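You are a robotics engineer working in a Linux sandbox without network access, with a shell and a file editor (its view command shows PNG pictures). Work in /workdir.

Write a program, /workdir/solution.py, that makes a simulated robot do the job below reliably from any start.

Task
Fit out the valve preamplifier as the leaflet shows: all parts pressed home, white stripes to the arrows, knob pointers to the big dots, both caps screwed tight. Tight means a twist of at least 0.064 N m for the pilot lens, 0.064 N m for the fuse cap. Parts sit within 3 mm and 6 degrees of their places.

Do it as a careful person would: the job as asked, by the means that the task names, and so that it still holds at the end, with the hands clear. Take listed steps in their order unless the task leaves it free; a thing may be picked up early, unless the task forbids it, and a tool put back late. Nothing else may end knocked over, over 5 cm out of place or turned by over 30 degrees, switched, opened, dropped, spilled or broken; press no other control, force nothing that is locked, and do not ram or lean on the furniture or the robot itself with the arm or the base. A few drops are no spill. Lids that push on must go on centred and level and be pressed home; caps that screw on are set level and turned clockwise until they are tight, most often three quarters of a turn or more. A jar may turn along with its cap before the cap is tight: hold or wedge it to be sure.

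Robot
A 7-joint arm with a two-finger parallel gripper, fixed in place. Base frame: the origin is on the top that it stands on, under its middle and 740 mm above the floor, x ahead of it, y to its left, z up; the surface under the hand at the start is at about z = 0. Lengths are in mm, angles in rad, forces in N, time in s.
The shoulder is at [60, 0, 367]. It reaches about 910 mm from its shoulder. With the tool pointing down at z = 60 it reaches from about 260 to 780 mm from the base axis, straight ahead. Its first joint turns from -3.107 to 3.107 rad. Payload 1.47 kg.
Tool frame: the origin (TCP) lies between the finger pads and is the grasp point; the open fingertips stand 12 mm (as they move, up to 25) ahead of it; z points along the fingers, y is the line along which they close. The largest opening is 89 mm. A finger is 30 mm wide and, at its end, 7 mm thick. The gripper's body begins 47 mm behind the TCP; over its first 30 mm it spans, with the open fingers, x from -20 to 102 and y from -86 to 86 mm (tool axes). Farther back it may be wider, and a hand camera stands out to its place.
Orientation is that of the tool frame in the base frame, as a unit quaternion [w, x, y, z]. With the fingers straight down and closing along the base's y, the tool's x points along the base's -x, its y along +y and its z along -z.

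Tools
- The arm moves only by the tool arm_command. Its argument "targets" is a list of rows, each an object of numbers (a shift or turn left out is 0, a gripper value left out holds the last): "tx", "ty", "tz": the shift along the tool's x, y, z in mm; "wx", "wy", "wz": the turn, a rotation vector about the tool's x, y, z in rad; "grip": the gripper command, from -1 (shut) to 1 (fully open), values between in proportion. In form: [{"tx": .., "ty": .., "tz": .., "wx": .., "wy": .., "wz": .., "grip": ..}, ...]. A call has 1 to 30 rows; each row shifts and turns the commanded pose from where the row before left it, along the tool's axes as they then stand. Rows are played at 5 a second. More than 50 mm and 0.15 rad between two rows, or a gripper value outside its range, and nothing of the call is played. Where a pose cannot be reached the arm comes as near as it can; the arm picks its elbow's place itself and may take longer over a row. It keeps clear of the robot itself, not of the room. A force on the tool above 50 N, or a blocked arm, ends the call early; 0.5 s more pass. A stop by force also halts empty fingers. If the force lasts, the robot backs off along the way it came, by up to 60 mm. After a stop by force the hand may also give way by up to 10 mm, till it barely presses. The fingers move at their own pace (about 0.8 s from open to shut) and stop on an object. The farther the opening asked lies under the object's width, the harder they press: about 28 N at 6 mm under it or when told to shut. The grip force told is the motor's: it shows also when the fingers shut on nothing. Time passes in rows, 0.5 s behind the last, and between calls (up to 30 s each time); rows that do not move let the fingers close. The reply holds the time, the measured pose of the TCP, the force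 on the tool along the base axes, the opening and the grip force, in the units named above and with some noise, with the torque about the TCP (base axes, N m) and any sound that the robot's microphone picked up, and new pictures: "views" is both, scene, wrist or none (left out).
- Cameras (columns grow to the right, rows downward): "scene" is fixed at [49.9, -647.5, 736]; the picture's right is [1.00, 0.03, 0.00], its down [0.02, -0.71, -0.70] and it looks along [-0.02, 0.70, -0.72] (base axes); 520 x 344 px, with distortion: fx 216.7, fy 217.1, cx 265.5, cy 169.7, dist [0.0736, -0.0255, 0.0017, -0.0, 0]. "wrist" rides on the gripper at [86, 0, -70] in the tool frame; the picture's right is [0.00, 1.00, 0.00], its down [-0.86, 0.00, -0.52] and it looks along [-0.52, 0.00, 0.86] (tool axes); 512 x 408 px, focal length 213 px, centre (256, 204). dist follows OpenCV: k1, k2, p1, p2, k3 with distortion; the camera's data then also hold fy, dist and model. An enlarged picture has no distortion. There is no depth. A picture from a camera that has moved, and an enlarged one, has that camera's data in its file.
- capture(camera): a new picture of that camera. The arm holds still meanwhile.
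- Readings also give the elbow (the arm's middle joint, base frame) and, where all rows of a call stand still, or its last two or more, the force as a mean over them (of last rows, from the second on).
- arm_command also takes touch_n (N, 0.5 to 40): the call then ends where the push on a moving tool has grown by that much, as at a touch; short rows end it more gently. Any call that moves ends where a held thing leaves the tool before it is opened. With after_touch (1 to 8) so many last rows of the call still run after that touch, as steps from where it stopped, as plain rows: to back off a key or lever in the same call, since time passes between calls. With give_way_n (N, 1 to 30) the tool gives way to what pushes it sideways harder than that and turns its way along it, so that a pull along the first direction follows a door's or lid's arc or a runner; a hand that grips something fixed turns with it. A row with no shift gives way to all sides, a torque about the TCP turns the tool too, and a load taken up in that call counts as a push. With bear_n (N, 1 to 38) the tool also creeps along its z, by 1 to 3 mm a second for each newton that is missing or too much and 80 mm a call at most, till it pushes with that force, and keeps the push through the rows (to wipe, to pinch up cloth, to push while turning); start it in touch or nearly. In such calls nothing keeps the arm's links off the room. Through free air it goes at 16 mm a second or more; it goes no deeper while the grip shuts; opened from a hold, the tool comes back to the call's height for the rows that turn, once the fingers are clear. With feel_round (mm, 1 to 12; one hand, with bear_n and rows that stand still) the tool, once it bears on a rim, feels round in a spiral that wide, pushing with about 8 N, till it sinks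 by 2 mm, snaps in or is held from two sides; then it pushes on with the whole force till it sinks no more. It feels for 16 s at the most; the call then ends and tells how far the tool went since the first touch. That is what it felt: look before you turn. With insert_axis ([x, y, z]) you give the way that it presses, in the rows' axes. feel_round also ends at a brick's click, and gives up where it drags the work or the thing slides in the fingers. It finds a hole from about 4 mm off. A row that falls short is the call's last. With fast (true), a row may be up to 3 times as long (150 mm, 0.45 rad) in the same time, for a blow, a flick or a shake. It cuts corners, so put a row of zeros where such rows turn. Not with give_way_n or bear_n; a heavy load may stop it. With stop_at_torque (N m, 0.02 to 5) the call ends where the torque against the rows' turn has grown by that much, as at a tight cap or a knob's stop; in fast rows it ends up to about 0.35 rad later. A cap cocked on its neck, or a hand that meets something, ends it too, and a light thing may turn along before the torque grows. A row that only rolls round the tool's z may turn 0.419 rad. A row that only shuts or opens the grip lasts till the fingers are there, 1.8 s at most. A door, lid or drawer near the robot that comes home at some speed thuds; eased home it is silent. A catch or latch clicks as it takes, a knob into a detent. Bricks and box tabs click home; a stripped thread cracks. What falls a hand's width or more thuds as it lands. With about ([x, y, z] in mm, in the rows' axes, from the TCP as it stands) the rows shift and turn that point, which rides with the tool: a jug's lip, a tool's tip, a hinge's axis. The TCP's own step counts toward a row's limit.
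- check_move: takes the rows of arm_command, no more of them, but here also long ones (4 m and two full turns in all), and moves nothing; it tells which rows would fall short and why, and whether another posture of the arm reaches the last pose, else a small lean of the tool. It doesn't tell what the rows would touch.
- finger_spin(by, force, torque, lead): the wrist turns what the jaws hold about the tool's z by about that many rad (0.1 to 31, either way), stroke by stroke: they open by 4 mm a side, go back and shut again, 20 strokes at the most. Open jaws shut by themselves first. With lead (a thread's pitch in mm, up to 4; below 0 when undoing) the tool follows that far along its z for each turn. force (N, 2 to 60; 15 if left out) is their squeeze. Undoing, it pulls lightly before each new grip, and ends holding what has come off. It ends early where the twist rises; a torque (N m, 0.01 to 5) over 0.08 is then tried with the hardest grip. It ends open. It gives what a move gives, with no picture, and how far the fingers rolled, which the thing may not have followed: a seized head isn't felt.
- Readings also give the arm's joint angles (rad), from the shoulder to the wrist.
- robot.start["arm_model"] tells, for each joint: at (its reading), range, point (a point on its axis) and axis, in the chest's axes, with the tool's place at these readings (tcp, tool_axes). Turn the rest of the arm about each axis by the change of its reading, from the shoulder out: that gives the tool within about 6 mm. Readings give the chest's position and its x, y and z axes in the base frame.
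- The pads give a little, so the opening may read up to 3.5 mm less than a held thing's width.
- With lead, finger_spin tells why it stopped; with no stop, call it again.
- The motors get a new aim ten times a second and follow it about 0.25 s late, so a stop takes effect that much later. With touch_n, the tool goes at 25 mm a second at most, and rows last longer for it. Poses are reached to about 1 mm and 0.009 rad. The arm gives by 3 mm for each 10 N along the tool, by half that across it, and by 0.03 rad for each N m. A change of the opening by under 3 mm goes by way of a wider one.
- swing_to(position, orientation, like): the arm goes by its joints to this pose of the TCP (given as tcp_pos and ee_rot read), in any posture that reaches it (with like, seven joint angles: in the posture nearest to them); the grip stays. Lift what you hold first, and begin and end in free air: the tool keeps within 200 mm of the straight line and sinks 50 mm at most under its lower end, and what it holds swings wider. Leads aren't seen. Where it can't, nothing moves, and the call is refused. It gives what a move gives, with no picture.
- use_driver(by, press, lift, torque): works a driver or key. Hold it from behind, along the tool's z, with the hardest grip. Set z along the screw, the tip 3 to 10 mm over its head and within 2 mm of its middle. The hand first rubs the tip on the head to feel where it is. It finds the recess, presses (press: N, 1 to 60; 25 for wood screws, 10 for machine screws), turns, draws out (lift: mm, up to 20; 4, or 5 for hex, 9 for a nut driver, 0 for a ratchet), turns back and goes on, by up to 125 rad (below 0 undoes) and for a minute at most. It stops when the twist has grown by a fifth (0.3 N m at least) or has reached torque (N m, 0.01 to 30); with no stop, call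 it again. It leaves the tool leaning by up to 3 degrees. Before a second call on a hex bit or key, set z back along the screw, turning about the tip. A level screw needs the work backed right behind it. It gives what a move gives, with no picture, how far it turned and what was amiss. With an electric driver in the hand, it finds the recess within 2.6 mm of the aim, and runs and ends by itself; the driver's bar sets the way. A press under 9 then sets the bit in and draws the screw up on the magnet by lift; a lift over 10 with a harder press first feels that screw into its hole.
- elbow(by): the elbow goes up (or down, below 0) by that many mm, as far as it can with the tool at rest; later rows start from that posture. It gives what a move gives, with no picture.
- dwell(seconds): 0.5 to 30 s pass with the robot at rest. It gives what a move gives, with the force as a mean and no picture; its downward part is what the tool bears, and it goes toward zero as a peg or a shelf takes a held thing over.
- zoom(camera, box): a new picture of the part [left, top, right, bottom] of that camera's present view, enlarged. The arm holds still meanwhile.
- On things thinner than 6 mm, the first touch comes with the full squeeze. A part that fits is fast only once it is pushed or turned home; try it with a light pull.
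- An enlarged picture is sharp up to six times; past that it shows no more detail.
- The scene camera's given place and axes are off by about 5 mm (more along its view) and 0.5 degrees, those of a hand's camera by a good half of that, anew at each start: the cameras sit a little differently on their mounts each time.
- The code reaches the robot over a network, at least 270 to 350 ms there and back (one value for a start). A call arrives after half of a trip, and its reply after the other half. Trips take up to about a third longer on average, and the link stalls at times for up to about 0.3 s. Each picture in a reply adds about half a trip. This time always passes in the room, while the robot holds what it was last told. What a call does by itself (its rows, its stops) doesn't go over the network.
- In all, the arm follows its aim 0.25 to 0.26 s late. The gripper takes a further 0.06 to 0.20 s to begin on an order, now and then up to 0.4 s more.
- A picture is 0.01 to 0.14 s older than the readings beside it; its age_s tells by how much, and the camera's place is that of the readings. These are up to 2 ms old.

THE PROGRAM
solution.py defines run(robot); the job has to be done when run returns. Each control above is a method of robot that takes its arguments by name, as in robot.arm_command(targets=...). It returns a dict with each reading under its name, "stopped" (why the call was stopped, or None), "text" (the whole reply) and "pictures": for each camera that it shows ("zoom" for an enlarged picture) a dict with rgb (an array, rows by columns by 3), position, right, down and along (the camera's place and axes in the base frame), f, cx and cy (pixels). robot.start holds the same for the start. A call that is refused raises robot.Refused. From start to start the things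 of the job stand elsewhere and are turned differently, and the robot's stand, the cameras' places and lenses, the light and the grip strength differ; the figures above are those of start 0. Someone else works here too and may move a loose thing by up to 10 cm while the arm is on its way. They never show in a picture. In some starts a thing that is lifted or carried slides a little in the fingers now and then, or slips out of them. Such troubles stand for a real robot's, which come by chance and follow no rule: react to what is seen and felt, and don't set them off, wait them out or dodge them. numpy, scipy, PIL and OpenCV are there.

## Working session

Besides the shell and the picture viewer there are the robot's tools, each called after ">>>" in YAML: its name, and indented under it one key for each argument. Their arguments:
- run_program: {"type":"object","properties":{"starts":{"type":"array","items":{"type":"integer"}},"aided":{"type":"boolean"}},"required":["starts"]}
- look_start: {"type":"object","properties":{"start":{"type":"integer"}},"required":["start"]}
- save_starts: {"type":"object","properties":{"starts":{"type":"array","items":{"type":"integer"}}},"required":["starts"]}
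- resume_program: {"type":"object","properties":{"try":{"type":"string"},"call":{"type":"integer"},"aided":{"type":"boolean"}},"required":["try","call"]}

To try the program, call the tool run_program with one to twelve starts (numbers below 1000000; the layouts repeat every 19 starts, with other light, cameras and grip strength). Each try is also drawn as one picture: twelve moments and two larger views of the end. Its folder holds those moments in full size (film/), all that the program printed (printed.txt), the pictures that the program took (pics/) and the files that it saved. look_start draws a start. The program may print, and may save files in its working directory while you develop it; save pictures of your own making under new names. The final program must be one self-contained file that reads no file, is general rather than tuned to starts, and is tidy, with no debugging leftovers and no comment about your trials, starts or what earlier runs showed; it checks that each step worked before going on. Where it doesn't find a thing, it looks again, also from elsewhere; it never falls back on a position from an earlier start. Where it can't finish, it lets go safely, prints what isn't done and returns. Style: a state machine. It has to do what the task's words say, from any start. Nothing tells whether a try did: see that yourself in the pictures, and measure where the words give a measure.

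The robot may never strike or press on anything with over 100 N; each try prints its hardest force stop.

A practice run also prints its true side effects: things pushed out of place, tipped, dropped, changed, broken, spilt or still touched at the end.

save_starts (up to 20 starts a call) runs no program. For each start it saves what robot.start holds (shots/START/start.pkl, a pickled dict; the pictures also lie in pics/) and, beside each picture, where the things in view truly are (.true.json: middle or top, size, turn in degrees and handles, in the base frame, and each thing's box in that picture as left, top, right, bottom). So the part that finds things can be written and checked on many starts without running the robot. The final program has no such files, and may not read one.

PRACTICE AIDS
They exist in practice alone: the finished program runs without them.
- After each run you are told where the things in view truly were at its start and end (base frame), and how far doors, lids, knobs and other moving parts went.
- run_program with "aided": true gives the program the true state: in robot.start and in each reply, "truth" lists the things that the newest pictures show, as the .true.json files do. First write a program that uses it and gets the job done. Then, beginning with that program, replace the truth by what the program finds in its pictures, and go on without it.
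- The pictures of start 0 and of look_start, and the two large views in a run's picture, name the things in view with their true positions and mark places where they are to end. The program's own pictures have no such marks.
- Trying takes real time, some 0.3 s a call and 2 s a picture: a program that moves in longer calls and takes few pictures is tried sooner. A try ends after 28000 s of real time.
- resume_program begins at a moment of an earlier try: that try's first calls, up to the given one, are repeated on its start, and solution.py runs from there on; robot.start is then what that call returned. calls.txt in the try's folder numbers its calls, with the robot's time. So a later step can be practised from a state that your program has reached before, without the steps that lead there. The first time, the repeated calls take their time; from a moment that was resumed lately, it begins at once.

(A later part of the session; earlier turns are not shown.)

```bash
cd /workdir; cat src/45_workplace.py src/50_grips.py
```

```text
# ----------------------------------------------------------------- workplace

@dataclass(eq=False)
class Seat:
    """A place for a part. Its foot first meets something at the height rim, and ends at the height home.

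    Where the fingers cannot follow it that far, they let go so many mm short and press it from above.
    """
    name: str
    kind: str
    place: tuple
    rim: float
    home: float
    facing: float = None
    screwed: bool = False
    short: float = 0.0

    @property
    def snaps(self):
        return not self.screwed and not self.short

    def part(self, chassis):
        """Its part as it is to sit, on a chassis with this pose."""
        return Part(self.kind, chassis @ upright((*self.place, self.home), self.facing or 0.0))

    def lack_of_room(self, chassis):
        """By how many mm it is too near the robot: for its part, for the fingers round that, or for an upright hand."""
        foot, shape = chassis.out((*self.place, self.home)), SHAPES[self.kind]
        need = shape.radius + (27 if self.home + shape.height < 110 else 5)
        return max(need - BASE_PLATE.distance(foot), (NEAREST_FLIPPED - stretch(foot)) * self.screwed, 0.0)


TO_ARROW, TO_BIG_DOT = -np.pi / 2, np.pi / 2


def socket(name, kind, index):
    return Seat(name, kind, SOCKETS[index], SOCKET_TOP, 56.0, TO_ARROW)


STEPS = [
    [socket("left power valve", "power valve", 0), socket("right power valve", "power valve", 1), socket("rectifier", "rectifier", 2)],
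    [socket(f"{side} pre valve", "pre valve", 4 + k) for k, side in enumerate(("left", "middle", "right"))],
    [Seat(f"{side} shield", "shield", SOCKETS[4 + k], 133.0, 54.3) for k, side in enumerate(("left", "middle", "right"))],
    [socket("input transformer", "input transformer", 3), socket("output transformer", "output transformer", 7)],
    [Seat(f"{name} knob", f"{colour} knob", place, 70.0, 56.2, TO_BIG_DOT)
     for name, colour, place in zip(("gain", "bass", "treble", "level"), ("black", "red", "red", "black"), SHAFTS)],
    [Seat("bulb", "bulb", LAMP, 69.0, 54.5), Seat("fuse", "fuse", FUSE_HOLDER, 75.0, 54.0, short=8.0)],
    [Seat("pilot lens", "lens", LAMP, 82.0, 62.3, screwed=True), Seat("fuse cap", "fuse cap", FUSE_HOLDER, 86.0, 69.9, screwed=True)],
]
SEATS = [seat for step in STEPS for seat in step]
RACK_DEPTH = RACK_TOP - 13.5


class Workplace:
    """What is known of the bench and of the things on it."""

    def __init__(self):
        self.chassis = self.rack = self.stand = self.leaflet = self.chart = self.bare = self.bench = None
        self.guesses, self.fitted, self.in_hand, self.chassis_home = [], [], None, None

    def fitted_part(self, seat):
        return seat.part(self.chassis.pose)

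    def fitted_solids(self, chassis):
        return [seat.part(chassis).solid for seat in self.fitted]

    def lack_of_room(self, chassis):
        return max(seat.lack_of_room(chassis) for seat in SEATS if seat not in self.fitted)

    def missing(self, kind):
        return sum(seat.kind == kind and seat not in self.fitted for seat in SEATS) - (kind == self.in_hand)

    def loose(self):
        """The likeliest guesses that agree with one another and with the number of parts."""
        chosen = []
        for part in sorted(self.guesses, key=lambda part: (part.sure, part.merit), reverse=True):
            if sum(other.kind == part.kind for other in chosen) < self.missing(part.kind) and \
                    not any(map(part.clashes, chosen)):
                chosen.append(part)
        return chosen

    def forget(self, part):
        """Drops a guess and its rivals."""
        self.guesses = [other for other in self.guesses if not other.clashes(part)]

    def note(self, part):
        """Puts a part that was seen from close by, or put down, in the place of its rivals."""
        self.forget(part)
        self.guesses.append(part)

    def unfitted(self, guesses):
        return [guess for guess in guesses if not any(guess.clashes(self.fitted_part(seat)) for seat in self.fitted)]

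    def furniture(self):
        fixtures = [solid for fixture in (self.chassis, self.rack, self.stand) if fixture for solid in fixture.solids]
        return ROBOT_SOLIDS + fixtures + (leaflet_solids(self.leaflet) if self.leaflet else [])

    def on_bench(self, points, margin):
        return self.chart.at(ndimage.distance_transform_edt(self.bench) * self.chart.cell, points) > margin

    def solids(self, without=()):
        if not self.chassis:
            return ROBOT_SOLIDS
        return self.furniture() + self.fitted_solids(self.chassis.pose) + [part.solid for part in self.loose() if part not in without]

    def screens(self, part):
        """What may stand between the camera and a part."""
        return [solid for solid in self.solids([part]) if solid.distance(part.middle) > 0.0]

    def take_stock(self, pictures):
        """Finds the furniture round the chassis, and the bare bench."""
        chart, screens = Chart(self.chassis.pose.p, 720, 4.0), self.chassis.solids[:2]
        self.chart, self.bare = chart, chart.mean(pictures, lambda picture: 1 - strangeness(picture.tints()), 0)
        self.bench = ndimage.binary_closing(ndimage.binary_opening(self.bare > 0.6, iterations=2), np.ones((3, 3)), 30)
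        from_chassis = screens[0].distance(chart.points)
        self.rack = find_block(RACK_MARKS, pictures, chart, from_chassis > 50, screens)
        from_rack = self.rack.solids[0].distance(chart.points) if self.rack else np.inf
        self.stand = find_block(STAND_MARKS, pictures, chart, (from_chassis > 10) & (from_rack > 10), screens)
        self.leaflet = find_leaflet(pictures, chart, self.bare, (from_chassis > 40) & (from_rack > 20))

    def block_for(self, kind):
        return self.rack if SHAPES[kind].has_pins else self.stand if kind == "fuse" else None

    def holes(self, kind):
        """Where the foot of such a part is when it stands in one of the blocks."""
        block = self.block_for(kind)
        places = [(*place, RACK_DEPTH) for place in RACK_HOLES] if block is self.rack else STAND_HOLES
        return block.pose.out(places) if block else np.zeros((0, 3))

    def search(self, pictures, kinds, middle, radius, fallen=False, count=5):
        """Guesses for these kinds of part within a circle. One that has fallen may rest anywhere, any way up."""
        chart, screens = Chart(middle, radius + 60, 3.0), [solid for solid in self.furniture() if solid.bound > 50]
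        pictures = [picture.reduced(middle, 1.3) if radius < 100 else picture for picture in pictures]
        clues = {picture: Clues(picture, screens) for picture in pictures}
        filled = lru_cache(None)(lambda z: chart.mean(pictures, lambda picture: clues[picture].foreign(), z))
        ground = Relief(self.furniture(), middle, radius + 60, 3.0, (0,))
        places = chart.points[norm((chart.points - middle)[..., :2]) < radius]
        places = places[(ground.height(places) < (115 if fallen else 21)) & (stretch(places) < 900)]
        places = places[(self.chart.at(self.bench, places) > 0.5) | (ground.height(places) > 0)]
        found, lots = [], np.array_split(places, len(places) // 6000 + 1)
        for kind in kinds:
            shape, holes = SHAPES[kind], self.holes(kind)
            holes = holes[norm((holes - middle)[:, :2]) < radius]
            found += best_guesses(kind, [(holes, np.tile(Z, (len(holes), 1)))], clues.values(), count)
            for axes in [[Z]] * (fallen or kind != "fuse") + [[-Z]] * fallen + [level(SIDES)] * (fallen or shape.has_pins):
                rests = (resting(shape, lot, np.array(axes), ground, lambda points, z: chart.at(filled(z), points)) for lot in lots)
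                found += best_guesses(kind, rests, clues.values(), count)
        return self.unfitted(found)


def resting(shape, places, ways, ground, filled):
    """Feet and axes of a part that rests at these places, its axis these ways, where the pictures show something."""
    axes, middles = np.repeat(ways, len(places), 0), np.tile(places, (len(ways), 1))
    floors = np.max([ground.height(middles + end * shape.height * axes) for end in (-0.25, 0, 0.25)], 0)
    rise = shape.radius if abs(ways[0, 2]) < 0.5 else shape.height / 2
    feet, raised = middles + np.outer(floors + rise, Z) - axes * shape.height / 2, floors > RACK_TOP
    for start, end, paint in shape.paints:
        if paint not in MIRRORS:
            along = (start[1] + end[1]) / 2
            kept = raised | (filled(feet + axes * along, 10 * round((rise + ways[0, 2] * (along - shape.height / 2)) / 10)) > 0.4)
            feet, axes, raised = feet[kept], axes[kept], raised[kept]
    return feet, axes


# ------------------------------------------------------------ choosing a grip

MARGINS, MARGIN_COSTS = (2, 4, 8, 14), (1.0, 0.35, 0.1, 0.0)
TAKE_GAPS, RELEASE_GAP = (7.0, 3.5), 3.5


@dataclass
class Grips:
    """Ways to hold a part at one width: the tool's places p and axes R in the part's frame, and how poor each hold is."""
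    width: float
    p: np.ndarray
    R: np.ndarray
    cost: np.ndarray

    def some(self, which):
        return Grips(self.width, self.p[which], self.R[which], self.cost[which])

    def around(self, pose, sides):
        """The tool's places and axes for each grip from each of these sides of a part."""
        axes = pose.R @ turn(np.outer(sides, Z))
        return pose.p + np.einsum("sij,gj->gsi", axes, self.p), axes @ self.R[:, None]


def contact_length(waist, tool):
    """Over how many mm the pads lie on this waist; their rims count less."""
    radius, low, high = waist
    x, _, z = tool.into(np.outer(np.arange(low + 0.5, high), Z)).T
    depth = fingertip(2 * radius) - z
    return np.sum(np.clip(np.min([16 - np.abs(x), depth, 39 - depth], 0) / 5, 0, 1))


@lru_cache(None)
def grips_of(shape, waist):
    radius, low, high = waist
    skin, heights, found = shape.skin(), np.linspace(low, high, min(int((high - low) / 2), 6) + 1), {}
    for slant, height, depth in product(np.arange(-135, 136, 15) * DEG, heights, (-10, -6, -3, 0, 3, 6, 10, 15)):
        axes = turn(Y * slant) @ STRAIGHT_DOWN
        tool = Pose(Z * height - axes[:, 2] * (fingertip(2 * radius) - depth), axes)
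        contact, points = contact_length(waist, tool), tool.into(skin)
        wide = points[np.abs(points[:, 1]) > radius + 0.5]
        if contact > 3 and min(solid.distance(points).min() for solid in HAND_BODY) > 4 and \
                all(np.all(solid.distance(wide) > 2) for solid in finger_solids(2 * radius)):
            found[(slant, *np.round(tool.p / 2))] = tool.p, tool.R, contact, abs(slant)
    p, R, contacts, slants = map(np.array, zip(*found.values()))
    loose = np.maximum(1 - contacts / min(26, contacts[slants == slants.min()].max()), 0)
    return Grips(2 * radius, p, R, 3 * loose ** 2 + 0.5 * slants + 0.3 * shape.waists.index(waist))


def way_out(R):
    """The steepest way along which the open pads slide off what is between them."""
    return unit(square_to(R[..., 1], Z))


def crampedness(room):
    return np.where(room > 0, np.interp(room, MARGINS, MARGIN_COSTS), np.inf)


def sides_of(pose):
    """Angles round a part, of which one points straight up if it lies."""
    return SIDES + heading_of(pose.R[2])


def cheapest(costs, count):
    """The flat indices of the lowest finite costs."""
    return np.argsort(costs, None)[:min(np.isfinite(costs).sum(), count)]


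@dataclass
class Target:
    """Where a part is to be put: its pose at the end, and how much higher its foot first meets something."""
    pose: Pose
    depth: float = 0.0
    cost: float = 0.0
    fixture: Fixture = None
    seat: Seat = None

    @property
    def keyed(self):
        return self.seat is not None and self.seat.facing is not None

    @property
    def screwed(self):
        return self.seat is not None and self.seat.screwed


@dataclass
class Plan:
    """The tool's poses for taking and putting a part, the part's pose in the end, its width, and the gap with which the fingers come."""
    take: Pose
    put: Pose
    goal: Pose
    width: float
    gap: float
    target: Target
    cost: float

    @property
    def opening(self):
        return self.width + 2 * self.gap


def best_first(plans):
    return list(islice(unlike(sorted(plans, key=lambda plan: plan.cost), lambda plan: [plan.take, plan.put]), 8))


class Planner:
    """Chooses how to hold a part, and where to put it down if it cannot go to its seat in one move."""

    def __init__(self, place, part, solids=None):
        self.place, self.part, self.solids = place, part, solids or place.solids([part])

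    def relief(self, pose):
        return Relief(self.solids, pose.p, 380, 1.0, MARGINS, 1.5)

    def costs(self, grips, pose, sides, gap, strain_of=strain):
        """How awkward and how cramped each grip is from each side; infinite where it cannot be taken."""
        (p, R), relief = grips.around(pose, sides), self.relief(pose)
        costs, hand = strain_of(p, R), hand_points(round(grips.width), round(grips.width + 2 * gap))
        for points, out, weight in ((hand[::9], 0, 0.01), (hand, 0, 0.7), (hand, 30, 0.3)):
            left = np.isfinite(costs)
            costs[left] += weight * crampedness(relief.clearance(points, p[left] + out * way_out(R[left]), R[left]))
        return costs

    def put_costs(self, grips, target, sides):
        costs = self.costs(grips, target.pose, sides, RELEASE_GAP, strain_with_flip) + target.cost
        if target.screwed:
            relief, hand, spun = self.relief(target.pose), hand_points(round(grips.width + 9)), wrist_axes(0.0, SIDES, 0 * Z)
            for k, (p, R) in enumerate(zip(grips.p, grips.R)):
                costs[k] += crampedness(R[2, 2] < -0.997 and relief.clearance(hand, np.tile(target.pose.out(p - 4 * Z), (36, 1)), spun).min())
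        return costs

    def onward(self, grips, takes, gaps, sides, targets):
        """The best plans that begin with these grips, given what it costs to take each from each side."""
        found = []
        for target in targets:
            put_sides = sides if target.keyed else sides_of(target.pose)
            puts = self.put_costs(grips, target, put_sides)
            ends = np.indices(takes.shape)[1] if target.keyed else np.repeat(puts.argmin(1)[:, None], len(sides), 1)
            costs = takes + np.take_along_axis(puts, ends, 1)
            for k, side in zip(*np.unravel_index(cheapest(costs, 60), costs.shape)):
                take, put = (pose @ upright(0 * Z, angle) @ Pose(grips.p[k], grips.R[k])
                             for pose, angle in ((self.part.pose, sides[side]), (target.pose, put_sides[ends[k, side]])))
                found.append(Plan(take, put, put @ take.inverse() @ self.part.pose, grips.width, gaps[k, side], target, costs[k, side]))
        return found

    @cached_property
    def takes(self):
        """For each waist, the grips that can be taken best, with their costs and gaps from each side."""
        found = []
        for waist in self.part.shape.waists:
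            grips = grips_of(self.part.shape, waist)
            costs = np.array([self.costs(grips, self.part.pose, sides_of(self.part.pose), gap) + 0.4 * k for k, gap in enumerate(TAKE_GAPS)])
            gaps, costs = np.take(TAKE_GAPS, costs.argmin(0)), costs.min(0) + grips.cost[:, None]
            best = cheapest(costs.min(1), 150)
            found += [(grips.some(best), costs[best], gaps[best])] * (len(best) > 0)
        return found

    @property
    def take_cost(self):
        return min([costs.min() for _, costs, _ in self.takes], default=np.inf)

    def plans(self, targets):
        """Plans for moving the part to one of these targets, the best first."""
        return best_first(plan for takes in self.takes for plan in self.onward(*takes, sides_of(self.part.pose), targets))

    def plans_as_held(self, tool, width, targets):
        """The same for a part that the tool, at this pose, already holds."""
        grip, nothing = self.part.pose.inverse() @ tool, np.zeros((1, 1))
        return best_first(self.onward(Grips(width, grip.p[None], grip.R[None], nothing[0]), nothing, nothing, nothing[0], targets))

    def free_spots(self, count):
        """Places on the bare bench with much room round them, in easy reach and not far from the part."""
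        points = self.place.chart.points[::3, ::3].reshape(-1, 3)
        points = points[self.place.on_bench(points, 90) & (np.abs(stretch(points) - 480) < 170) & (np.abs(bearing(points)) < 2)]
        room = np.min([solid.distance(points + Z * 10) for solid in self.solids], 0)
        worth = np.minimum(room, 130) - 0.15 * np.abs(stretch(points) - 500) - 0.04 * norm(points - self.part.middle)
        spots = []
        for k in np.argsort(-worth):
            if len(spots) < count and room[k] > 45 and all(norm(points[k] - spot) > 90 for spot in spots):
                spots.append(points[k])
        return spots

    def standing_targets(self):
        """Free holes of the blocks and free spots on the bench."""
        holes = [hole for hole in self.place.holes(self.part.kind) if all(solid.distance(hole + Z * 38) > 22 for solid in self.solids)]
        holes.sort(key=lambda hole: abs(stretch(hole) - 520))
        targets = [Target(upright(hole), 13.5, 1.2, self.place.block_for(self.part.kind)) for hole in holes[:4]]
        return targets + [Target(upright(spot), cost=2.0 if targets else 1.2) for spot in self.free_spots(2)]

    def lying_targets(self):
        """Ways to lay the part on the bench from which it can be stood up well."""
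        shape = self.part.shape
        return [Target(Pose(spot + Z * shape.radius - axis * shape.height / 2, axes_from(axis, Z)), cost=2.4)
                for spot in self.free_spots(2) for axis in level(bearing(spot) + vec(-90, -60, 60, 90) * DEG)]


def seat_target(place, seat):
    return Target(place.fitted_part(seat).pose.shifted(Z * seat.short), seat.rim - seat.home - seat.short, 0.0, place.chassis, seat)


def hemmed_in_later(place):
    """The loose parts that are much harder to take once the chassis has filled up to their step."""
    found = []
    for part in place.loose():
        last = max(k for k, step in enumerate(STEPS) if any(seat.kind == part.kind for seat in step))
        fitted = [place.fitted_part(seat).solid for step in STEPS[:last + 1] for seat in step]
        later = Planner(place, part, place.furniture() + fitted).take_cost
        if later > 3 and later > Planner(place, part, place.furniture()).take_cost + 1.5:
            found.append(part)
    return found
```

```bash
cd /workdir; cat src/55_pushes.py src/60_pilot.py
```

```text
# ------------------------------------------------------------ choosing a push

PUSH_LEANS = np.array([0 * Z] + [slant * level(side) for slant in (0.3, 0.6, 0.8) for side in np.arange(8) * np.pi / 4])
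CHASSIS_LEEWAY, CHASSIS_GYRATION = (42.0, 22 * DEG), 130.0


@dataclass
class Push:
    """A push with the shut fingers: the tool's pose before they touch, its shift from there, and where the thing is to end."""
    start: Pose
    shift: np.ndarray
    outcome: Pose
    cost: float


def push_at(body, others, point, way, length, heights, outcome, cost):
    """The best ways to push a body, on the line through this point of it, with the fingertips at one of these heights."""
    hand, side = hand_points(SHUT), bearing(point)
    leans, quarters, heights = map(np.array, zip(*product(PUSH_LEANS, range(4), heights)))
    R = wrist_axes(side, heading_of(way) - side + quarters * np.pi / 2, leans)
    p = point * vec(1, 1, 0) + np.outer(heights, Z) - 150 * way - fingertip(SHUT) * R[..., 2]
    gaps = body.entry(p[:, None] + hand @ R.transpose(0, 2, 1), way)
    by_the_tips = np.isfinite(gaps.min(1)) & (hand[gaps.argmin(1), 2] > 0)
    p = p + np.outer(np.where(by_the_tips, gaps.min(1) - 5, 0), way)
    shift, relief = way * (length + 5), Relief(others, point, 380, 1.0, MARGINS, 1.5)
    costs = np.where(by_the_tips, cost + 0.02 * heights + 0.3 * norm(leans) + 0.2 * (quarters % 2 == 0), np.inf)
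    for stop in (p - 40 * R[..., 2], p, p + shift / 2, p + shift):
        costs += 0.3 * (strain(stop, R) + crampedness(relief.clearance(hand, stop, R)))
    return [Push(Pose(p[k], R[k]), shift, outcome, costs[k]) for k in cheapest(costs, 3)]


def slides_freely(place, skin, start, outcome, others):
    """Whether a thing with these points on it stays on the bench and gets no nearer to anything that it nearly touches."""
    rooms = np.array([[solid.distance(start.blend(outcome, share).out(skin)).min() for solid in others] for share in np.linspace(0, 1, 4)])
    return place.on_bench(outcome.p, 40) and np.all(rooms > np.minimum(rooms[0] - 0.5, 4))


def part_pushes(place, part):
    """Pushes that bring a part to where it can be taken, the best first."""
    others, top, found = place.solids([part]), 2 * part.middle[2], []
    heights = [height for height in (6, 13, 21, 29) if height < (max(0.3 * top, 7) if part.stands else top - 4)]
    ways = level(SIDES[::4] if part.stands else heading_of(part.axis) + np.arange(4) * np.pi / 2)
    for way, length in product(ways, (18, 35, 60)):
        outcome = part.pose.shifted(way * length)
        if heights and slides_freely(place, part.shape.skin(), part.pose, outcome, others):
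            pushes = push_at(part.solid, others, part.middle, way, length, heights, outcome, length / 200)
            then = Planner(place, replace(part, pose=outcome), others).take_cost if pushes else np.inf
            found += [replace(push, cost=push.cost + then) for push in pushes if then < np.inf]
    return sorted(found, key=lambda push: push.cost)


def chassis_pushes(place):
    """Pushes that bring the open seats farther from the robot and leave the chassis near its place, the best first."""
    def fault(pose):
        used = np.divide(place.chassis_home.gap(pose), CHASSIS_LEEWAY)
        return place.lack_of_room(pose) + 8 * np.sum(used ** 2) if used.max() < 1 else np.inf

    pose, body, found = place.chassis.pose, place.chassis.solids[0], []
    others = [solid for solid in place.solids() if norm(solid.pose.p - body.pose.p) > 0]
    beside = [solid for solid in others if solid is not BASE_PLATE and body.distance(solid.pose.p * vec(1, 1, 0) + Z) > 0]
    for mark, length in product(rectangle(165, 100, 0, 25.0), (8, 15, 24, 36)):
        point, way = pose.out(mark[:3]), pose.R @ np.cross(Z, mark[3:])
        lever = np.cross(point - pose.p, way)[2]
        outcome = pose.nudged(length / (1 + (lever / CHASSIS_GYRATION) ** 2) * np.r_[way, Z * lever / CHASSIS_GYRATION ** 2])
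        gain = fault(pose) - fault(outcome)
        if gain > 0.5 and slides_freely(place, rectangle(165, 100, 10)[:, :3], pose, outcome, beside):
            found += push_at(body, others, point, way, length, (25, 42), outcome, 0.1 * length - 0.3 * gain)
    return sorted(found, key=lambda push: push.cost)


def press_pose(place, part):
    """The tool's best pose with the shut fingers on top of a part in its seat."""
    p = np.tile(part.pose.out(Z * (part.shape.height + fingertip(SHUT))), (len(SIDES), 1))
    R, relief = wrist_axes(bearing(p[0]), SIDES, 0 * Z), Relief(place.solids(), p[0], 380, 1.0, MARGINS, 1.5)
    costs = strain_with_flip(p, R) + crampedness(relief.clearance(hand_points(SHUT), p + 2 * Z, R))
    return next((Pose(p[k], R[k]) for k in cheapest(costs, 1)), None)


# ---------------------------------------------------------- moving and looking

class Trouble(Exception):
    """A move that did not go as planned."""


LEANS = np.array([0 * Z] + [0.35 * level(side) for side in np.arange(6) * np.pi / 3] + [0.7 * level(side * DEG) for side in (-130, -90, -50)])
VIEW_ROLLS = np.arange(45, 320, 27) * DEG


class Pilot:
    """Takes the hand about without touching anything, and takes the pictures."""

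    def __init__(self, arm, place):
        self.arm, self.place, self.lens = arm, place, Lens()
        self.load = np.zeros((0, 3))

    @property
    def opening(self):
        """The opening for looking about: wide, unless the hand holds something."""
        return None if len(self.load) else FULL_OPENING

    def relief(self):
        return Relief(self.place.solids(), SHOULDER, 1100, 4.0, (12, 28))

    def route(self, start, goal, points, relief):
        """The lowest way up, across and down that is free; None if there is none."""
        fallback = None
        for rise in (None, 0, 40, 80, 130, 190, 260):
            ends = [end if rise is None else end.shifted(Z * (max(start.p[2], goal.p[2]) + rise - end.p[2])) for end in (start, goal)]
            poses = [ends[0]] + arc(*ends)
            p, R = np.array([pose.p for pose in poses]), np.array([pose.R for pose in poses])
            between = [a.blend(b, 0.5) for a, b in zip(poses, poses[1:])]
            room = relief.clearance(points, np.r_[p, [pose.p for pose in between]], np.r_[R, [pose.R for pose in between]]).min()
            if room and joint_room(p, R).min() > -0.1:
                if room == relief.margins[-1]:
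                    return poses + [goal]
                fallback = fallback or poses + [goal]
        return fallback

    def hover(self, pose, points, relief):
        """The lowest pose straight above this one at which these points of the tool are well clear."""
        rises = np.arange(0, 260, 10.0)
        room = relief.clearance(points, pose.p + np.outer(rises, Z), np.tile(pose.R, (len(rises), 1, 1)))
        return pose.shifted(Z * rises[np.argmax(room > 0)])

    @property
    def is_flipped(self):
        return needs_flip(self.arm.pose.p, self.arm.pose.R) and abs(self.arm.reply["joint angles"][4]) > 1.9

    def swing(self, pose, flip=False):
        """Brings the arm, at this pose in free air, into its plain posture or into that with the wrist flipped."""
        side, roll = bearing(pose.p), wrist_parts(pose.p, pose.R)[0]
        x, y, z, w = Rotation.from_matrix(pose.R).as_quat()
        like = [side, 0, 0, 2.2, -2.8, -1.0, 2 * np.pi - roll] if flip else [side, -0.3, 0, 2.1, 0, 1.3, np.pi - roll]
        self.arm.call("swing_to", position=pose.p.tolist(), orientation=[w, x, y, z], like=like)

    def straighten(self, anyway=False):
        """Brings the arm back to its plain posture, high above the bench, if it is flipped or has begun to wind itself up."""
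        arm = self.arm
        if self.is_flipped and arm.follow([arm.pose.shifted(Z * 80), flipping_pose(arm.pose)]):
            self.swing(arm.pose)
        joints = np.abs(arm.reply["joint angles"])
        if anyway or joints[2] > 0.9 or joints[4] > 1.9:
            print(" straighten", arm.reply["joint angles"], end="")  # DEBUG
            side, roll = np.clip(bearing(arm.pose.p), -1.5, 1.5), np.clip(wrist_parts(arm.pose.p, arm.pose.R)[0], 2, 4.3)
            rest = sweep_pose(380, roll / DEG, 0, side / DEG).shifted(Z * 60)
            arm.follow(self.route(arm.pose, rest, self.points(), self.relief()) or [arm.pose.shifted(Z * (rest.p[2] - arm.pose.p[2]))])
            if arm.pose.p[2] > 300:
                self.swing(rest)
            print(" ->", arm.reply["joint angles"])  # DEBUG

    def points(self, opening=None):
        """Points all over the hand and what it holds, as it is and once it has this opening."""
        return np.r_[hand_points(*{round(self.arm.width), round(opening or self.arm.width)}), self.load]

    def go_through(self, poses, opening):
        arm = self.arm
        if not arm.follow([pose for pose, last in zip(poses, [arm.pose] + poses) if max(pose.gap(last)) > 1e-3] or poses, opening=opening):
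            raise Trouble(f"the arm was stopped on its way: {arm.hindrance}")

    def travel(self, goal, opening=None):
        if self.is_flipped:
            self.straighten()
        poses = self.route(self.arm.pose, goal, self.points(opening), self.relief())
        if poses is None:
            raise Trouble("there is no free way for the hand")
        self.go_through(poses, opening)

    def go_above(self, pose, opening=None):
        """Goes to where the hand hovers over this pose, with the wrist flipped if it has to be."""
        goal = self.hover(pose, self.points(opening), self.relief())
        if not needs_flip(goal.p, goal.R):
            return self.travel(goal, opening)
        if not self.is_flipped:
            self.travel(flipping_pose(goal), opening)
            self.swing(flipping_pose(goal), flip=True)
            print(" flipped", self.arm.reply["joint angles"])  # DEBUG
        return self.go_through([goal.shifted(Z * 80), goal], opening)

    def rise(self):
        """Takes the hand straight up till it is well clear."""
        self.arm.follow([self.hover(self.arm.pose, self.points(), self.relief())], 20.0)

    def picture(self, box):
        reply = self.arm.robot.zoom(camera="wrist", box=[int(side) for side in box])
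        return Picture(reply["pictures"]["zoom"], self.lens, self.arm.width)

    def picture_of(self, point, radius):
        """An enlarged picture of a ball round this point."""
        local = (self.arm.pose @ Pose(LENS_PLACE, LENS_AXES)).into(point)
        half = np.clip(213 * radius * norm(local) / local[2] ** 2, 34, 204) * vec(512 / 408, 1)
        middle = np.clip(vec(256, 204) + 213 * local[:2] / local[2], half, vec(512, 408) - half)
        return self.picture(np.r_[middle - half, middle + half].round())

    def vantage(self, point, distance, slants, worth, screens):
        """The best free pose from which the camera sees this point; worth rates the ways from the point to the camera."""
        start = self.arm.pose
        ways = np.array([np.sin(slant) * level(side) + np.cos(slant) * Z for slant in slants for side in np.arange(24) * np.pi / 12])
        gains = worth(ways) - 5.0 * np.array([hidden(point[None], point + distance * way, screens)[0] for way in ways])
        rolls, leans = map(np.array, zip(*product(VIEW_ROLLS, LEANS)))
        R = np.tile(wrist_axes(bearing(point), rolls, leans), (len(ways), 1, 1))
        sights, gains = np.repeat(-distance * ways, len(rolls), 0), np.repeat(gains, len(rolls))
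        p, local = point - sights - R @ LENS_PLACE, np.einsum("ni,nij->nj", sights, R @ LENS_AXES)
        across, down = (local[:, :2] / np.maximum(local[:, 2:], 1)).T
        effort = norm(p - start.p) / 1500 + np.abs(wrist_parts(p, R)[0] - wrist_parts(start.p, start.R)[0]) / 8
        costs = 0.3 * strain(p, R) + effort + 0.3 * (across ** 2 + (down + 0.25) ** 2) - gains
        costs[(np.abs(across) > 0.8) | (down < -0.6) | (down > -0.1)] = np.inf
        best = np.argsort(costs)[:min(np.isfinite(costs).sum(), 500)]
        relief, points = self.relief(), self.points(self.opening)
        free = [Pose(p[k], R[k]) for k in best[relief.clearance(points, p[best], R[best]) == relief.margins[-1]][:40]]
        routes = filter(None, (self.route(start, pose, points, relief) for pose in unlike(free, lambda pose: [pose])))
        return next((poses[-1] for poses in islice(routes, 3) if self.arm.can_follow(self.opening or self.arm.width, poses)), None)

    def view(self, point, radius, distance, slants, worth, screens=()):
        """Goes to a good vantage and takes a picture there; None if there is none."""
        for farther in (1.0, 1.3, 1.0, 1.7):
            self.straighten(anyway=farther == 1.3)
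            pose = self.vantage(point, distance * farther, slants, worth, screens)
            if pose:
                self.travel(pose, self.opening)
                return self.picture_of(point, radius)
        return None

    def sweep(self, rounds):
        """Pictures of the whole bench, from high up."""
        pictures = []
        for radius, roll, lean, sides in rounds:
            self.straighten()
            for side in sides:
                if self.arm.follow(arc(self.arm.pose, sweep_pose(radius, roll, lean, side))):
                    pictures += [self.picture(box) for box in ((0, 0, 256, 230), (256, 0, 512, 230))]
        return pictures


def sweep_pose(radius, roll, lean, side):
    """A pose high above the bench; its angles are in degrees."""
    return Pose(SHOULDER * vec(1, 1, 0) + radius * level(side * DEG) + 340 * Z, wrist_axes(side * DEG, roll * DEG, -Y * lean * DEG))


def flipping_pose(near):
    """Where the wrist is flipped on the way to a pose near the robot, and back on the way from it."""
    return Pose(SHOULDER * vec(1, 1, 0) + 300 * level(bearing(near.p)) + 330 * Z, near.R)


def apart_from(pictures, point, side):
    """Rates ways to the camera by how much they differ from those of these pictures, and lie to this side."""
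    def worth(ways):
        apart = [angle_between(ways, picture.camera.p - point) for picture in pictures]
        return np.min(apart + [np.full(len(ways), 1.3)], 0) + 3 * ways @ side
    return worth
```

```bash
cd /workdir; cat src/70_job.py
```

```text
# ----------------------------------------------------------------------- job

class State(Enum):
    SURVEY = auto()
    CHOOSE = auto()
    SEARCH = auto()
    LOOK = auto()
    PLAN = auto()
    MAKE_ROOM = auto()
    SHIFT_CHASSIS = auto()
    PICK = auto()
    CARRY = auto()
    PUT = auto()
    TIGHTEN = auto()
    PRESS = auto()
    CHECK = auto()
    RECOVER = auto()
    REPLAN = auto()
    FINISH = auto()
    END = auto()


MOST_LOOKS, MOST_SEARCHES, MOST_SETBACKS, MOST_CHASSIS_SHIFTS, MOST_REFITS = 20, 3, 6, 6, 2
HIGHEST_COST, COST_OF_FAILURE = 9.0, 1.5
SEATING_FORCE, TIGHT_TORQUE, LEAST_SCREWING, THREAD_PITCH = 11.0, 0.1, 8.5, 1.5
MOST_TWIST, MOST_HEIGHT = 4.5 * DEG, 2.2


class Job:
    """The state machine. Each state has a method of its name, which gives the next state."""

    def __init__(self, robot):
        self.arm, self.place = Arm(robot), Workplace()
        self.pilot = Pilot(self.arm, self.place)
        self.eye = Eye(self.pilot)
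        self.seat = self.part = self.plan = self.held = None
        self.early, self.stuck, self.failed = [], [], []
        self.tries, self.setbacks, self.pressed = Counter(), 0, False

    def run(self):
        state = State.SURVEY
        while state is not State.END:
            try:
                state = getattr(self, "on_" + state.name.lower())()
            except (Trouble, self.arm.robot.Refused) as trouble:
                print(f"{state.name.lower()}: {trouble}")
                self.setbacks += 1
                self.failed += [self.plan] * (state in (State.PICK, State.CARRY, State.PUT))
                state = State.END if state is State.FINISH else State.RECOVER if self.setbacks <= MOST_SETBACKS else State.FINISH

    def may_try(self, what, most):
        """Counts a try at something; tells whether it is one of the first so many."""
        self.tries[what] += 1
        return self.tries[what] <= most

    # Finding the next part and a way to move it

    def on_survey(self):
        if not self.eye.survey():
            return State.FINISH
        self.early = hemmed_in_later(self.place)
        print("early", [part.kind for part in self.early])  # DEBUG
        return State.CHOOSE

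    def on_choose(self):
        """Takes up an open seat of the first step that is not done, and a part for it."""
        place = self.place
        open_ = [seat for seat in SEATS if seat not in place.fitted]
        if not open_:
            return State.FINISH
        step = next(step for step in STEPS if open_[0] in step)
        self.seat = min((seat for seat in step if seat in open_), key=lambda seat: self.tries[seat] // 4)
        self.setbacks, self.stuck = 0, []
        if place.lack_of_room(place.chassis.pose) > 2 and self.may_try((step[0], "shift"), 1):
            return State.SHIFT_CHASSIS
        loose = place.loose()
        self.part = next(iter([part for part in loose if part in self.early] + [part for part in loose if part.kind == self.seat.kind]), None)
        print("==", self.seat.name, "t", round(self.arm.reply["t"]))  # DEBUG
        return State.LOOK if self.part else State.SEARCH

    def on_search(self):
        """Looks over the whole bench again for the part that the seat needs."""
        kind = self.seat.kind
        if not self.may_try(kind, MOST_SEARCHES):
            return State.FINISH
        self.eye.seek_everywhere(kind, SWEEPS[self.tries[kind] % 2])
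        return State.CHOOSE

    def on_look(self):
        if not self.may_try(self.seat, MOST_LOOKS):
            return State.FINISH
        guess, self.part = self.part, self.eye.study(self.part)
        self.place.forget(guess)
        if self.part:
            self.place.note(self.part)
        if self.part and self.part.kind == guess.kind:
            return State.PLAN
        if guess.sure or (guess.merit > 0.14 and not guess.fallen):
            self.eye.seek(guess.kind, guess.middle, 130)
        return State.CHOOSE

    def on_plan(self):
        """Finds a way to bring the part to its seat, or else to a place from which it can be taken better."""
        planner, part = Planner(self.place, self.part), self.part
        wanted = part.kind == self.seat.kind and part.marked
        choices = [(lambda: [seat_target(self.place, self.seat)] * wanted, 0), (planner.standing_targets, 1.3), (planner.lying_targets, 3.2)]
        for again in (False, True):
            self.pilot.straighten(anyway=again)
            self.plan, bound = None, HIGHEST_COST
            for targets, least in choices[:2 if part.stands else 3]:
                if bound > least + 0.7 * part.moves:
                    better = sorted((plan for plan in planner.plans(targets()) if self.rating(plan) < bound), key=self.rating)
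                    self.plan = next(filter(self.is_possible, better), self.plan)
                    bound = self.rating(self.plan) if self.plan else bound
            if self.plan:
                g = part.pose.inverse() @ self.plan.take  # DEBUG
                print(" plan %.1f" % self.plan.cost, "seat" if self.plan.target.seat else self.plan.target.pose.p.round(), "slant %.0f" % (angle_between(g.R[:, 2], -Z) / DEG), "gap", self.plan.gap, "w", self.plan.width)  # DEBUG
                return State.PICK
        print(" no plan; take cost %.1f" % planner.take_cost)  # DEBUG
        LOG.append(("noplan", world_of(self.place), part))  # DEBUG
        return State.MAKE_ROOM

    def rating(self, plan):
        """A plan's cost, and more for each one like it that has failed."""
        return plan.cost + COST_OF_FAILURE * sum(alike(plan.take, other.take) or alike(plan.put, other.put) for other in self.failed)

    def hovers(self, plan):
        """The poses above where the part is taken and where it is put, at which the hand's swings end."""
        relief, hand = self.pilot.relief(), hand_points(round(plan.opening))
        load = (plan.put.inverse() @ plan.goal).out(self.part.shape.skin())
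        return (self.pilot.hover(plan.take.shifted(40 * way_out(plan.take.R)), hand, relief),
                self.pilot.hover(plan.put.shifted(Z * (plan.target.depth + 25)), np.r_[hand, load], relief))

    def is_possible(self, plan):
        first, second = self.hovers(plan)
        second, last = (flipping_pose(second),) * 2 if needs_flip(second.p, second.R) else (second, plan.put)
        relief, hand = self.pilot.relief(), hand_points(round(plan.opening))
        legs = [self.pilot.route(*ends, hand, relief) for ends in ((self.arm.pose, first), (first, second))]
        return all(legs) and self.arm.can_follow(plan.opening, legs[0] + [plan.take], legs[1] + [last])

    # Making room

    def on_make_room(self):
        """Frees a part that cannot be taken: by moving a neighbour first, or else by pushing the part."""
        place, part = self.place, self.part
        self.stuck.append(part)
        enough = min(Planner(place, part).take_cost, HIGHEST_COST - 2) - 1
        for other in sorted((other for other in place.loose() if other not in self.stuck), key=lambda other: norm(other.middle - part.middle))[:4]:
            if Planner(place, part, place.solids([part, other])).take_cost < enough:
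                print(" neighbour", other.kind)  # DEBUG
                self.part = other
                return State.LOOK
        for part in [part for part in self.stuck if part in place.loose()]:
            outcome = self.shove(part_pushes(place, part), 12)
            if outcome:
                place.forget(part)
                self.part = replace(part, pose=outcome, fallen=True)
                place.note(self.part)
                return State.LOOK
        return State.CHOOSE

    def on_shift_chassis(self):
        """Pushes the chassis a little, as a seat is too near the robot."""
        place, chassis = self.place, self.place.chassis
        outcome = self.shove(chassis_pushes(place), 35)
        if outcome is None:
            return State.CHOOSE
        chassis.pose = outcome
        if not self.eye.find_again(chassis):
            raise Trouble("the chassis is not to be seen")
        print(" lack %.1f" % place.lack_of_room(chassis.pose), place.chassis_home.gap(chassis.pose))  # DEBUG
        return State.SHIFT_CHASSIS if place.lack_of_room(chassis.pose) > 2 and self.may_try("shift", MOST_CHASSIS_SHIFTS) else State.CHOOSE

    def shove(self, pushes, force):
        """Does the first of these pushes that the arm can do; gives its outcome, or None if there is none."""
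        arm, pilot, hand = self.arm, self.pilot, hand_points(SHUT)
        pilot.straighten(anyway=True)
        for push in pushes[:12]:
            back, relief = -push.start.R[:, 2], pilot.relief()
            route = pilot.route(arm.pose, pilot.hover(push.start.shifted(40 * back), hand, relief), hand, relief)
            if route and arm.can_follow(SHUT, route + [push.start], [push.start.shifted(push.shift)]):
                print(" push %.1f" % push.cost, push.start.p.round(), push.shift.round(), back.round(2))  # DEBUG
                pilot.travel(route[-1], SHUT)
                if not arm.close_in(push.start, back, (40,), 20.0) or not arm.close_in(push.start, back, (15, 0), touch_n=6):
                    raise Trouble(f"the fingers met something on their way to a push: {arm.hindrance}")
                arm.follow([push.start.shifted(push.shift)], 4.0, touch_n=force)
                print(" pushed", (arm.pose.p - push.start.p).round(1), arm.force, arm.hindrance)  # DEBUG
                arm.close_in(arm.pose.shifted(-5 * unit(push.shift)), back, (0, 40), 10.0)
                pilot.rise()
                return push.outcome
        print(" no push among", len(pushes))  # DEBUG
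        return None

    # Moving a part

    def on_pick(self):
        arm, plan = self.arm, self.plan
        self.pilot.travel(self.hovers(plan)[0], plan.opening)
        part = self.eye.still_there(self.part)
        if part is None:
            return State.LOOK
        take, way = part.pose @ self.part.pose.inverse() @ plan.take, way_out(plan.take.R)
        if not (arm.close_in(take, way, (40,), 20.0) and arm.close_in(take, way, (20, 4, 1, 0), touch_n=6)) or norm(arm.pose.p - take.p) > 3:
            raise Trouble(f"the fingers did not get to the {part.kind}: {arm.hindrance}")
        print(" take miss", (arm.pose.p - take.p).round(1), end="")  # DEBUG
        arm.grip(0)
        print(" width", arm.width, "force", arm.force, arm.reply["grip_force"])  # DEBUG
        if not self.holds():
            arm.grip(plan.opening)
            raise Trouble(f"the fingers did not close on the {part.kind}")
        self.place.forget(self.part)
        self.hold(replace(part, pose=between_pads(arm.pose.inverse() @ part.pose)))
        self.eye.hand_picture(self.held)  # DEBUG
        if not arm.shift(way * 30, 10.0):
            raise Trouble(f"the {part.kind} did not come up: {arm.hindrance}")
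        return State.CARRY

    def hold(self, part):
        """Notes what is in the hand, in the tool's frame."""
        self.held, self.place.in_hand = part, part and part.kind
        self.pilot.load = part.pose.out(part.shape.skin()) if part else np.zeros((0, 3))

    def holds(self):
        return -4.5 < self.arm.width - self.plan.width < 5

    def let_go(self):
        """Opens the fingers a little and draws them off the part."""
        arm = self.arm
        arm.ease_off()
        arm.grip(self.plan.width + 2 * RELEASE_GAP)
        self.hold(None)
        arm.shift(way_out(arm.pose.R) * 30, 10.0)
        self.pilot.rise()

    @property
    def carried(self):
        """The part in the hand, in the base frame."""
        return replace(self.held, pose=self.arm.pose @ self.held.pose)

    @property
    def put_pose(self):
        return self.plan.goal @ self.held.pose.inverse()

    def height_left(self):
        return self.arm.pose.p[2] - self.put_pose.p[2]

    def on_carry(self):
        """Brings the part just above its target, and measures there where that is and how the part sits in the hand."""
        arm, plan, target, fixture = self.arm, self.plan, self.plan.target, self.plan.target.fixture
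        self.pilot.go_above(self.put_pose.shifted(Z * (target.depth + 25)))
        if fixture and not self.eye.stayed(fixture, self.carried.solid):
            before, aimed_at = fixture.pose, plan.goal
            if not self.eye.find_again(fixture):
                raise Trouble(f"the place for the {self.held.kind} is not to be seen")
            plan.goal = fixture.pose @ before.inverse() @ aimed_at
            if norm(plan.goal.p - aimed_at.p) > 10:
                raise Trouble(f"the place for the {self.held.kind} has moved")
            self.pilot.go_above(self.put_pose.shifted(Z * (target.depth + 25)))
        if not arm.close_in(self.put_pose, Z, (target.depth + 20,), touch_n=5) or not self.holds():
            raise Trouble(f"the {self.held.kind} did not arrive above its place")
        before = self.put_pose
        self.hold(self.eye.in_hand(self.held))
        shift, twist = before.gap(self.put_pose)
        if shift > 6 or twist > 7 * DEG:
            raise Trouble(f"the {self.held.kind} has shifted in the fingers")
        return State.PUT

    def on_put(self):
        arm, target, put = self.arm, self.plan.target, self.put_pose
        snaps, arm.news = target.seat is not None and target.seat.snaps, ""

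        def arrived():
            return "heard: snap" in arm.news if snaps else self.height_left() < 2.5

        free = arm.close_in(put, Z, (target.depth + 9, target.depth + 4), touch_n=5)
        print(" trim", end="")  # DEBUG
        free = free and arm.trim(put.shifted(Z * (target.depth + 3)), touch_n=5)
        if free and arm.close_in(put, Z, np.arange(17, target.depth - 6, 20)[::-1], 4.0, touch_n=5):
            arm.follow([put.shifted(-Z * (6 if snaps else 0 if target.seat and target.seat.short else 3))], 1.5, touch_n=SEATING_FORCE if snaps else 3)
        print(" put", (arm.pose.p - put.p).round(1), arm.force, "snap" in arm.news, end="")  # DEBUG
        if target.depth and not arrived() and self.holds():
            if self.height_left() < 4:
                arm.follow([put.shifted(-Z * 9)], 1.5, touch_n=SEATING_FORCE)
            else:
                arm.ease_off()
                arm.call("arm_command", targets=[{}] * 3, bear_n=SEATING_FORCE, feel_round=4, insert_axis=(-Z @ arm.pose.R).tolist())
            print(" felt", (arm.pose.p - put.p).round(1), arm.force, "snap" in arm.news, str(arm.reply["stopped"])[:90], end="")  # DEBUG
        print()  # DEBUG
        if not self.holds() or not (arrived() or self.height_left() < 5):
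            raise Trouble(f"the {self.held.kind} did not go in")
        if target.screwed:
            return State.TIGHTEN
        if not target.seat:
            self.place.note(replace(self.held, pose=self.plan.goal, moves=self.held.moves + 1))
            self.let_go()
            return State.CHOOSE
        home = snaps and arrived()
        self.leave_in_seat()
        return State.CHECK if home else State.PRESS

    def leave_in_seat(self):
        self.place.fitted.append(self.seat)
        self.failed, self.pressed = [], False
        self.let_go()

    def on_tighten(self):
        """Screws a cap down. One that binds early or never gets tight is taken off again."""
        arm, rolled = self.arm, 0.0
        arm.ease_off()
        for _ in range(3):
            arm.call("finger_spin", by=8.0, lead=THREAD_PITCH, torque=TIGHT_TORQUE, force=20)
            rolled += abs(float(re.search(r"fingers rolled: (\S+)", arm.reply["text"])[1]))
            print(" spin", (arm.pose.p - self.put_pose.p).round(1), rolled, arm.reply["stopped"])  # DEBUG
            if "rose" in arm.reply["text"]:
                break
        least = LEAST_SCREWING if self.may_try((self.seat, "screw"), 1) else LEAST_SCREWING / 2
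        if "rose to the torque" in arm.reply["text"] and rolled > least:
            self.leave_in_seat()
            return State.CHECK
        arm.call("finger_spin", by=-min(rolled + 4, 30), lead=-THREAD_PITCH, force=30)
        arm.grip(0)
        raise Trouble(f"the {self.held.kind} did not screw down as it should")

    # Making sure

    def on_press(self):
        """Presses a part home from above with the fingers shut, and feels how high it stands."""
        arm, part = self.arm, self.place.fitted_part(self.seat)
        press, self.pressed = press_pose(self.place, part), True
        if press is None:
            return State.CHECK
        self.pilot.go_above(press.shifted(Z * 30), SHUT)
        if arm.close_in(press, Z, (20, 14), touch_n=5):
            arm.follow([press.shifted(-Z * 8)], 1.5, touch_n=SEATING_FORCE + 4 if self.seat.snaps else 5)
        height = arm.pose.p[2] - press.p[2]
        print(" pressed", (arm.pose.p - press.p).round(1), arm.force)  # DEBUG
        arm.follow([press.shifted(Z * 50)], 20.0)
        arm.grip(50)
        if abs(height) < MOST_HEIGHT + 1:
            return State.CHECK
        return self.reopen_seat(replace(part, pose=part.pose.shifted(Z * max(height, 0))))

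    def on_check(self):
        """Looks whether the part sits home and, if it has a mark, faces the right way."""
        due, seen = self.place.fitted_part(self.seat), self.eye.inspect(self.seat)
        if not self.pressed and not self.seat.screwed and (seen is None or seen.pose.p[2] > due.pose.p[2] + MOST_HEIGHT):
            return State.PRESS
        if seen and seen.marked and due.pose.gap(seen.pose)[1] > MOST_TWIST and self.may_try((self.seat, "refit"), MOST_REFITS):
            return self.reopen_seat(due)
        return State.CHOOSE

    def reopen_seat(self, part):
        """Counts what is in the seat as a loose part again."""
        print(f"the {self.seat.name} does not sit right")
        self.place.fitted.remove(self.seat)
        self.part = replace(part, sure=True, merit=1.0, fallen=True)
        self.place.note(self.part)
        return State.LOOK

    # When something has gone wrong

    def on_recover(self):
        """Backs off, and goes on from how things then stand."""
        arm, place = self.arm, self.place
        lost, lost_at = place.in_hand if self.held and not self.holds() else None, arm.pose.p
        print(" recover", arm.pose.p.round(), arm.force, arm.width, arm.reply["stopped"], arm.reply["joint angles"], self.held and off_truth(self.carried))  # DEBUG
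        if lost:
            self.hold(None)
        arm.shift((Z if self.held else way_out(arm.pose.R)) * 40, 10.0)
        if not place.chassis:
            return State.SURVEY
        self.pilot.rise()
        self.pilot.straighten(anyway=True)
        if lost:
            self.eye.seek(lost, lost_at, 200)
        return State.REPLAN if self.held else State.CHOOSE

    def on_replan(self):
        """Finds a new way for the part in the hand: to its seat once more, after that to some free place."""
        planner, tool, width = Planner(self.place, self.carried), self.arm.pose, self.plan.width
        again = [seat_target(self.place, self.seat)] * (self.plan.target.seat is not None and self.setbacks < 3)
        plans = planner.plans_as_held(tool, width, again) or planner.plans_as_held(tool, width, planner.standing_targets() + planner.lying_targets())
        if not plans:
            return State.FINISH
        self.plan = min(plans, key=lambda plan: plan.cost + COST_OF_FAILURE * sum(alike(plan.put, other.put) for other in self.failed))
        print(" replan %.1f" % self.plan.cost, "seat" if self.plan.target.seat else self.plan.goal.p.round())  # DEBUG
        return State.CARRY

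    def on_finish(self):
        """Lets go, takes the hand clear, and says what is not done."""
        undone = [seat.name for seat in SEATS if seat not in self.place.fitted]
        print("Not done: " + ", ".join(undone) if undone else "All parts are fitted.")
        if self.held:
            self.arm.shift(-Z * self.arm.pose.p[2], 10.0, touch_n=4)
            self.let_go()
        self.arm.shift(Z * max(260 - self.arm.pose.p[2], 0))
        return State.END


def between_pads(pose):
    """A pose in the tool's frame as the closing pads leave it: centred between them, its axis along them."""
    return Pose(pose.p * vec(1, 0, 1), axes_from(pose.R[:, 2] * vec(1, 0, 1), pose.R[:, 0]))


def run(robot):
    Job(robot).run()
```

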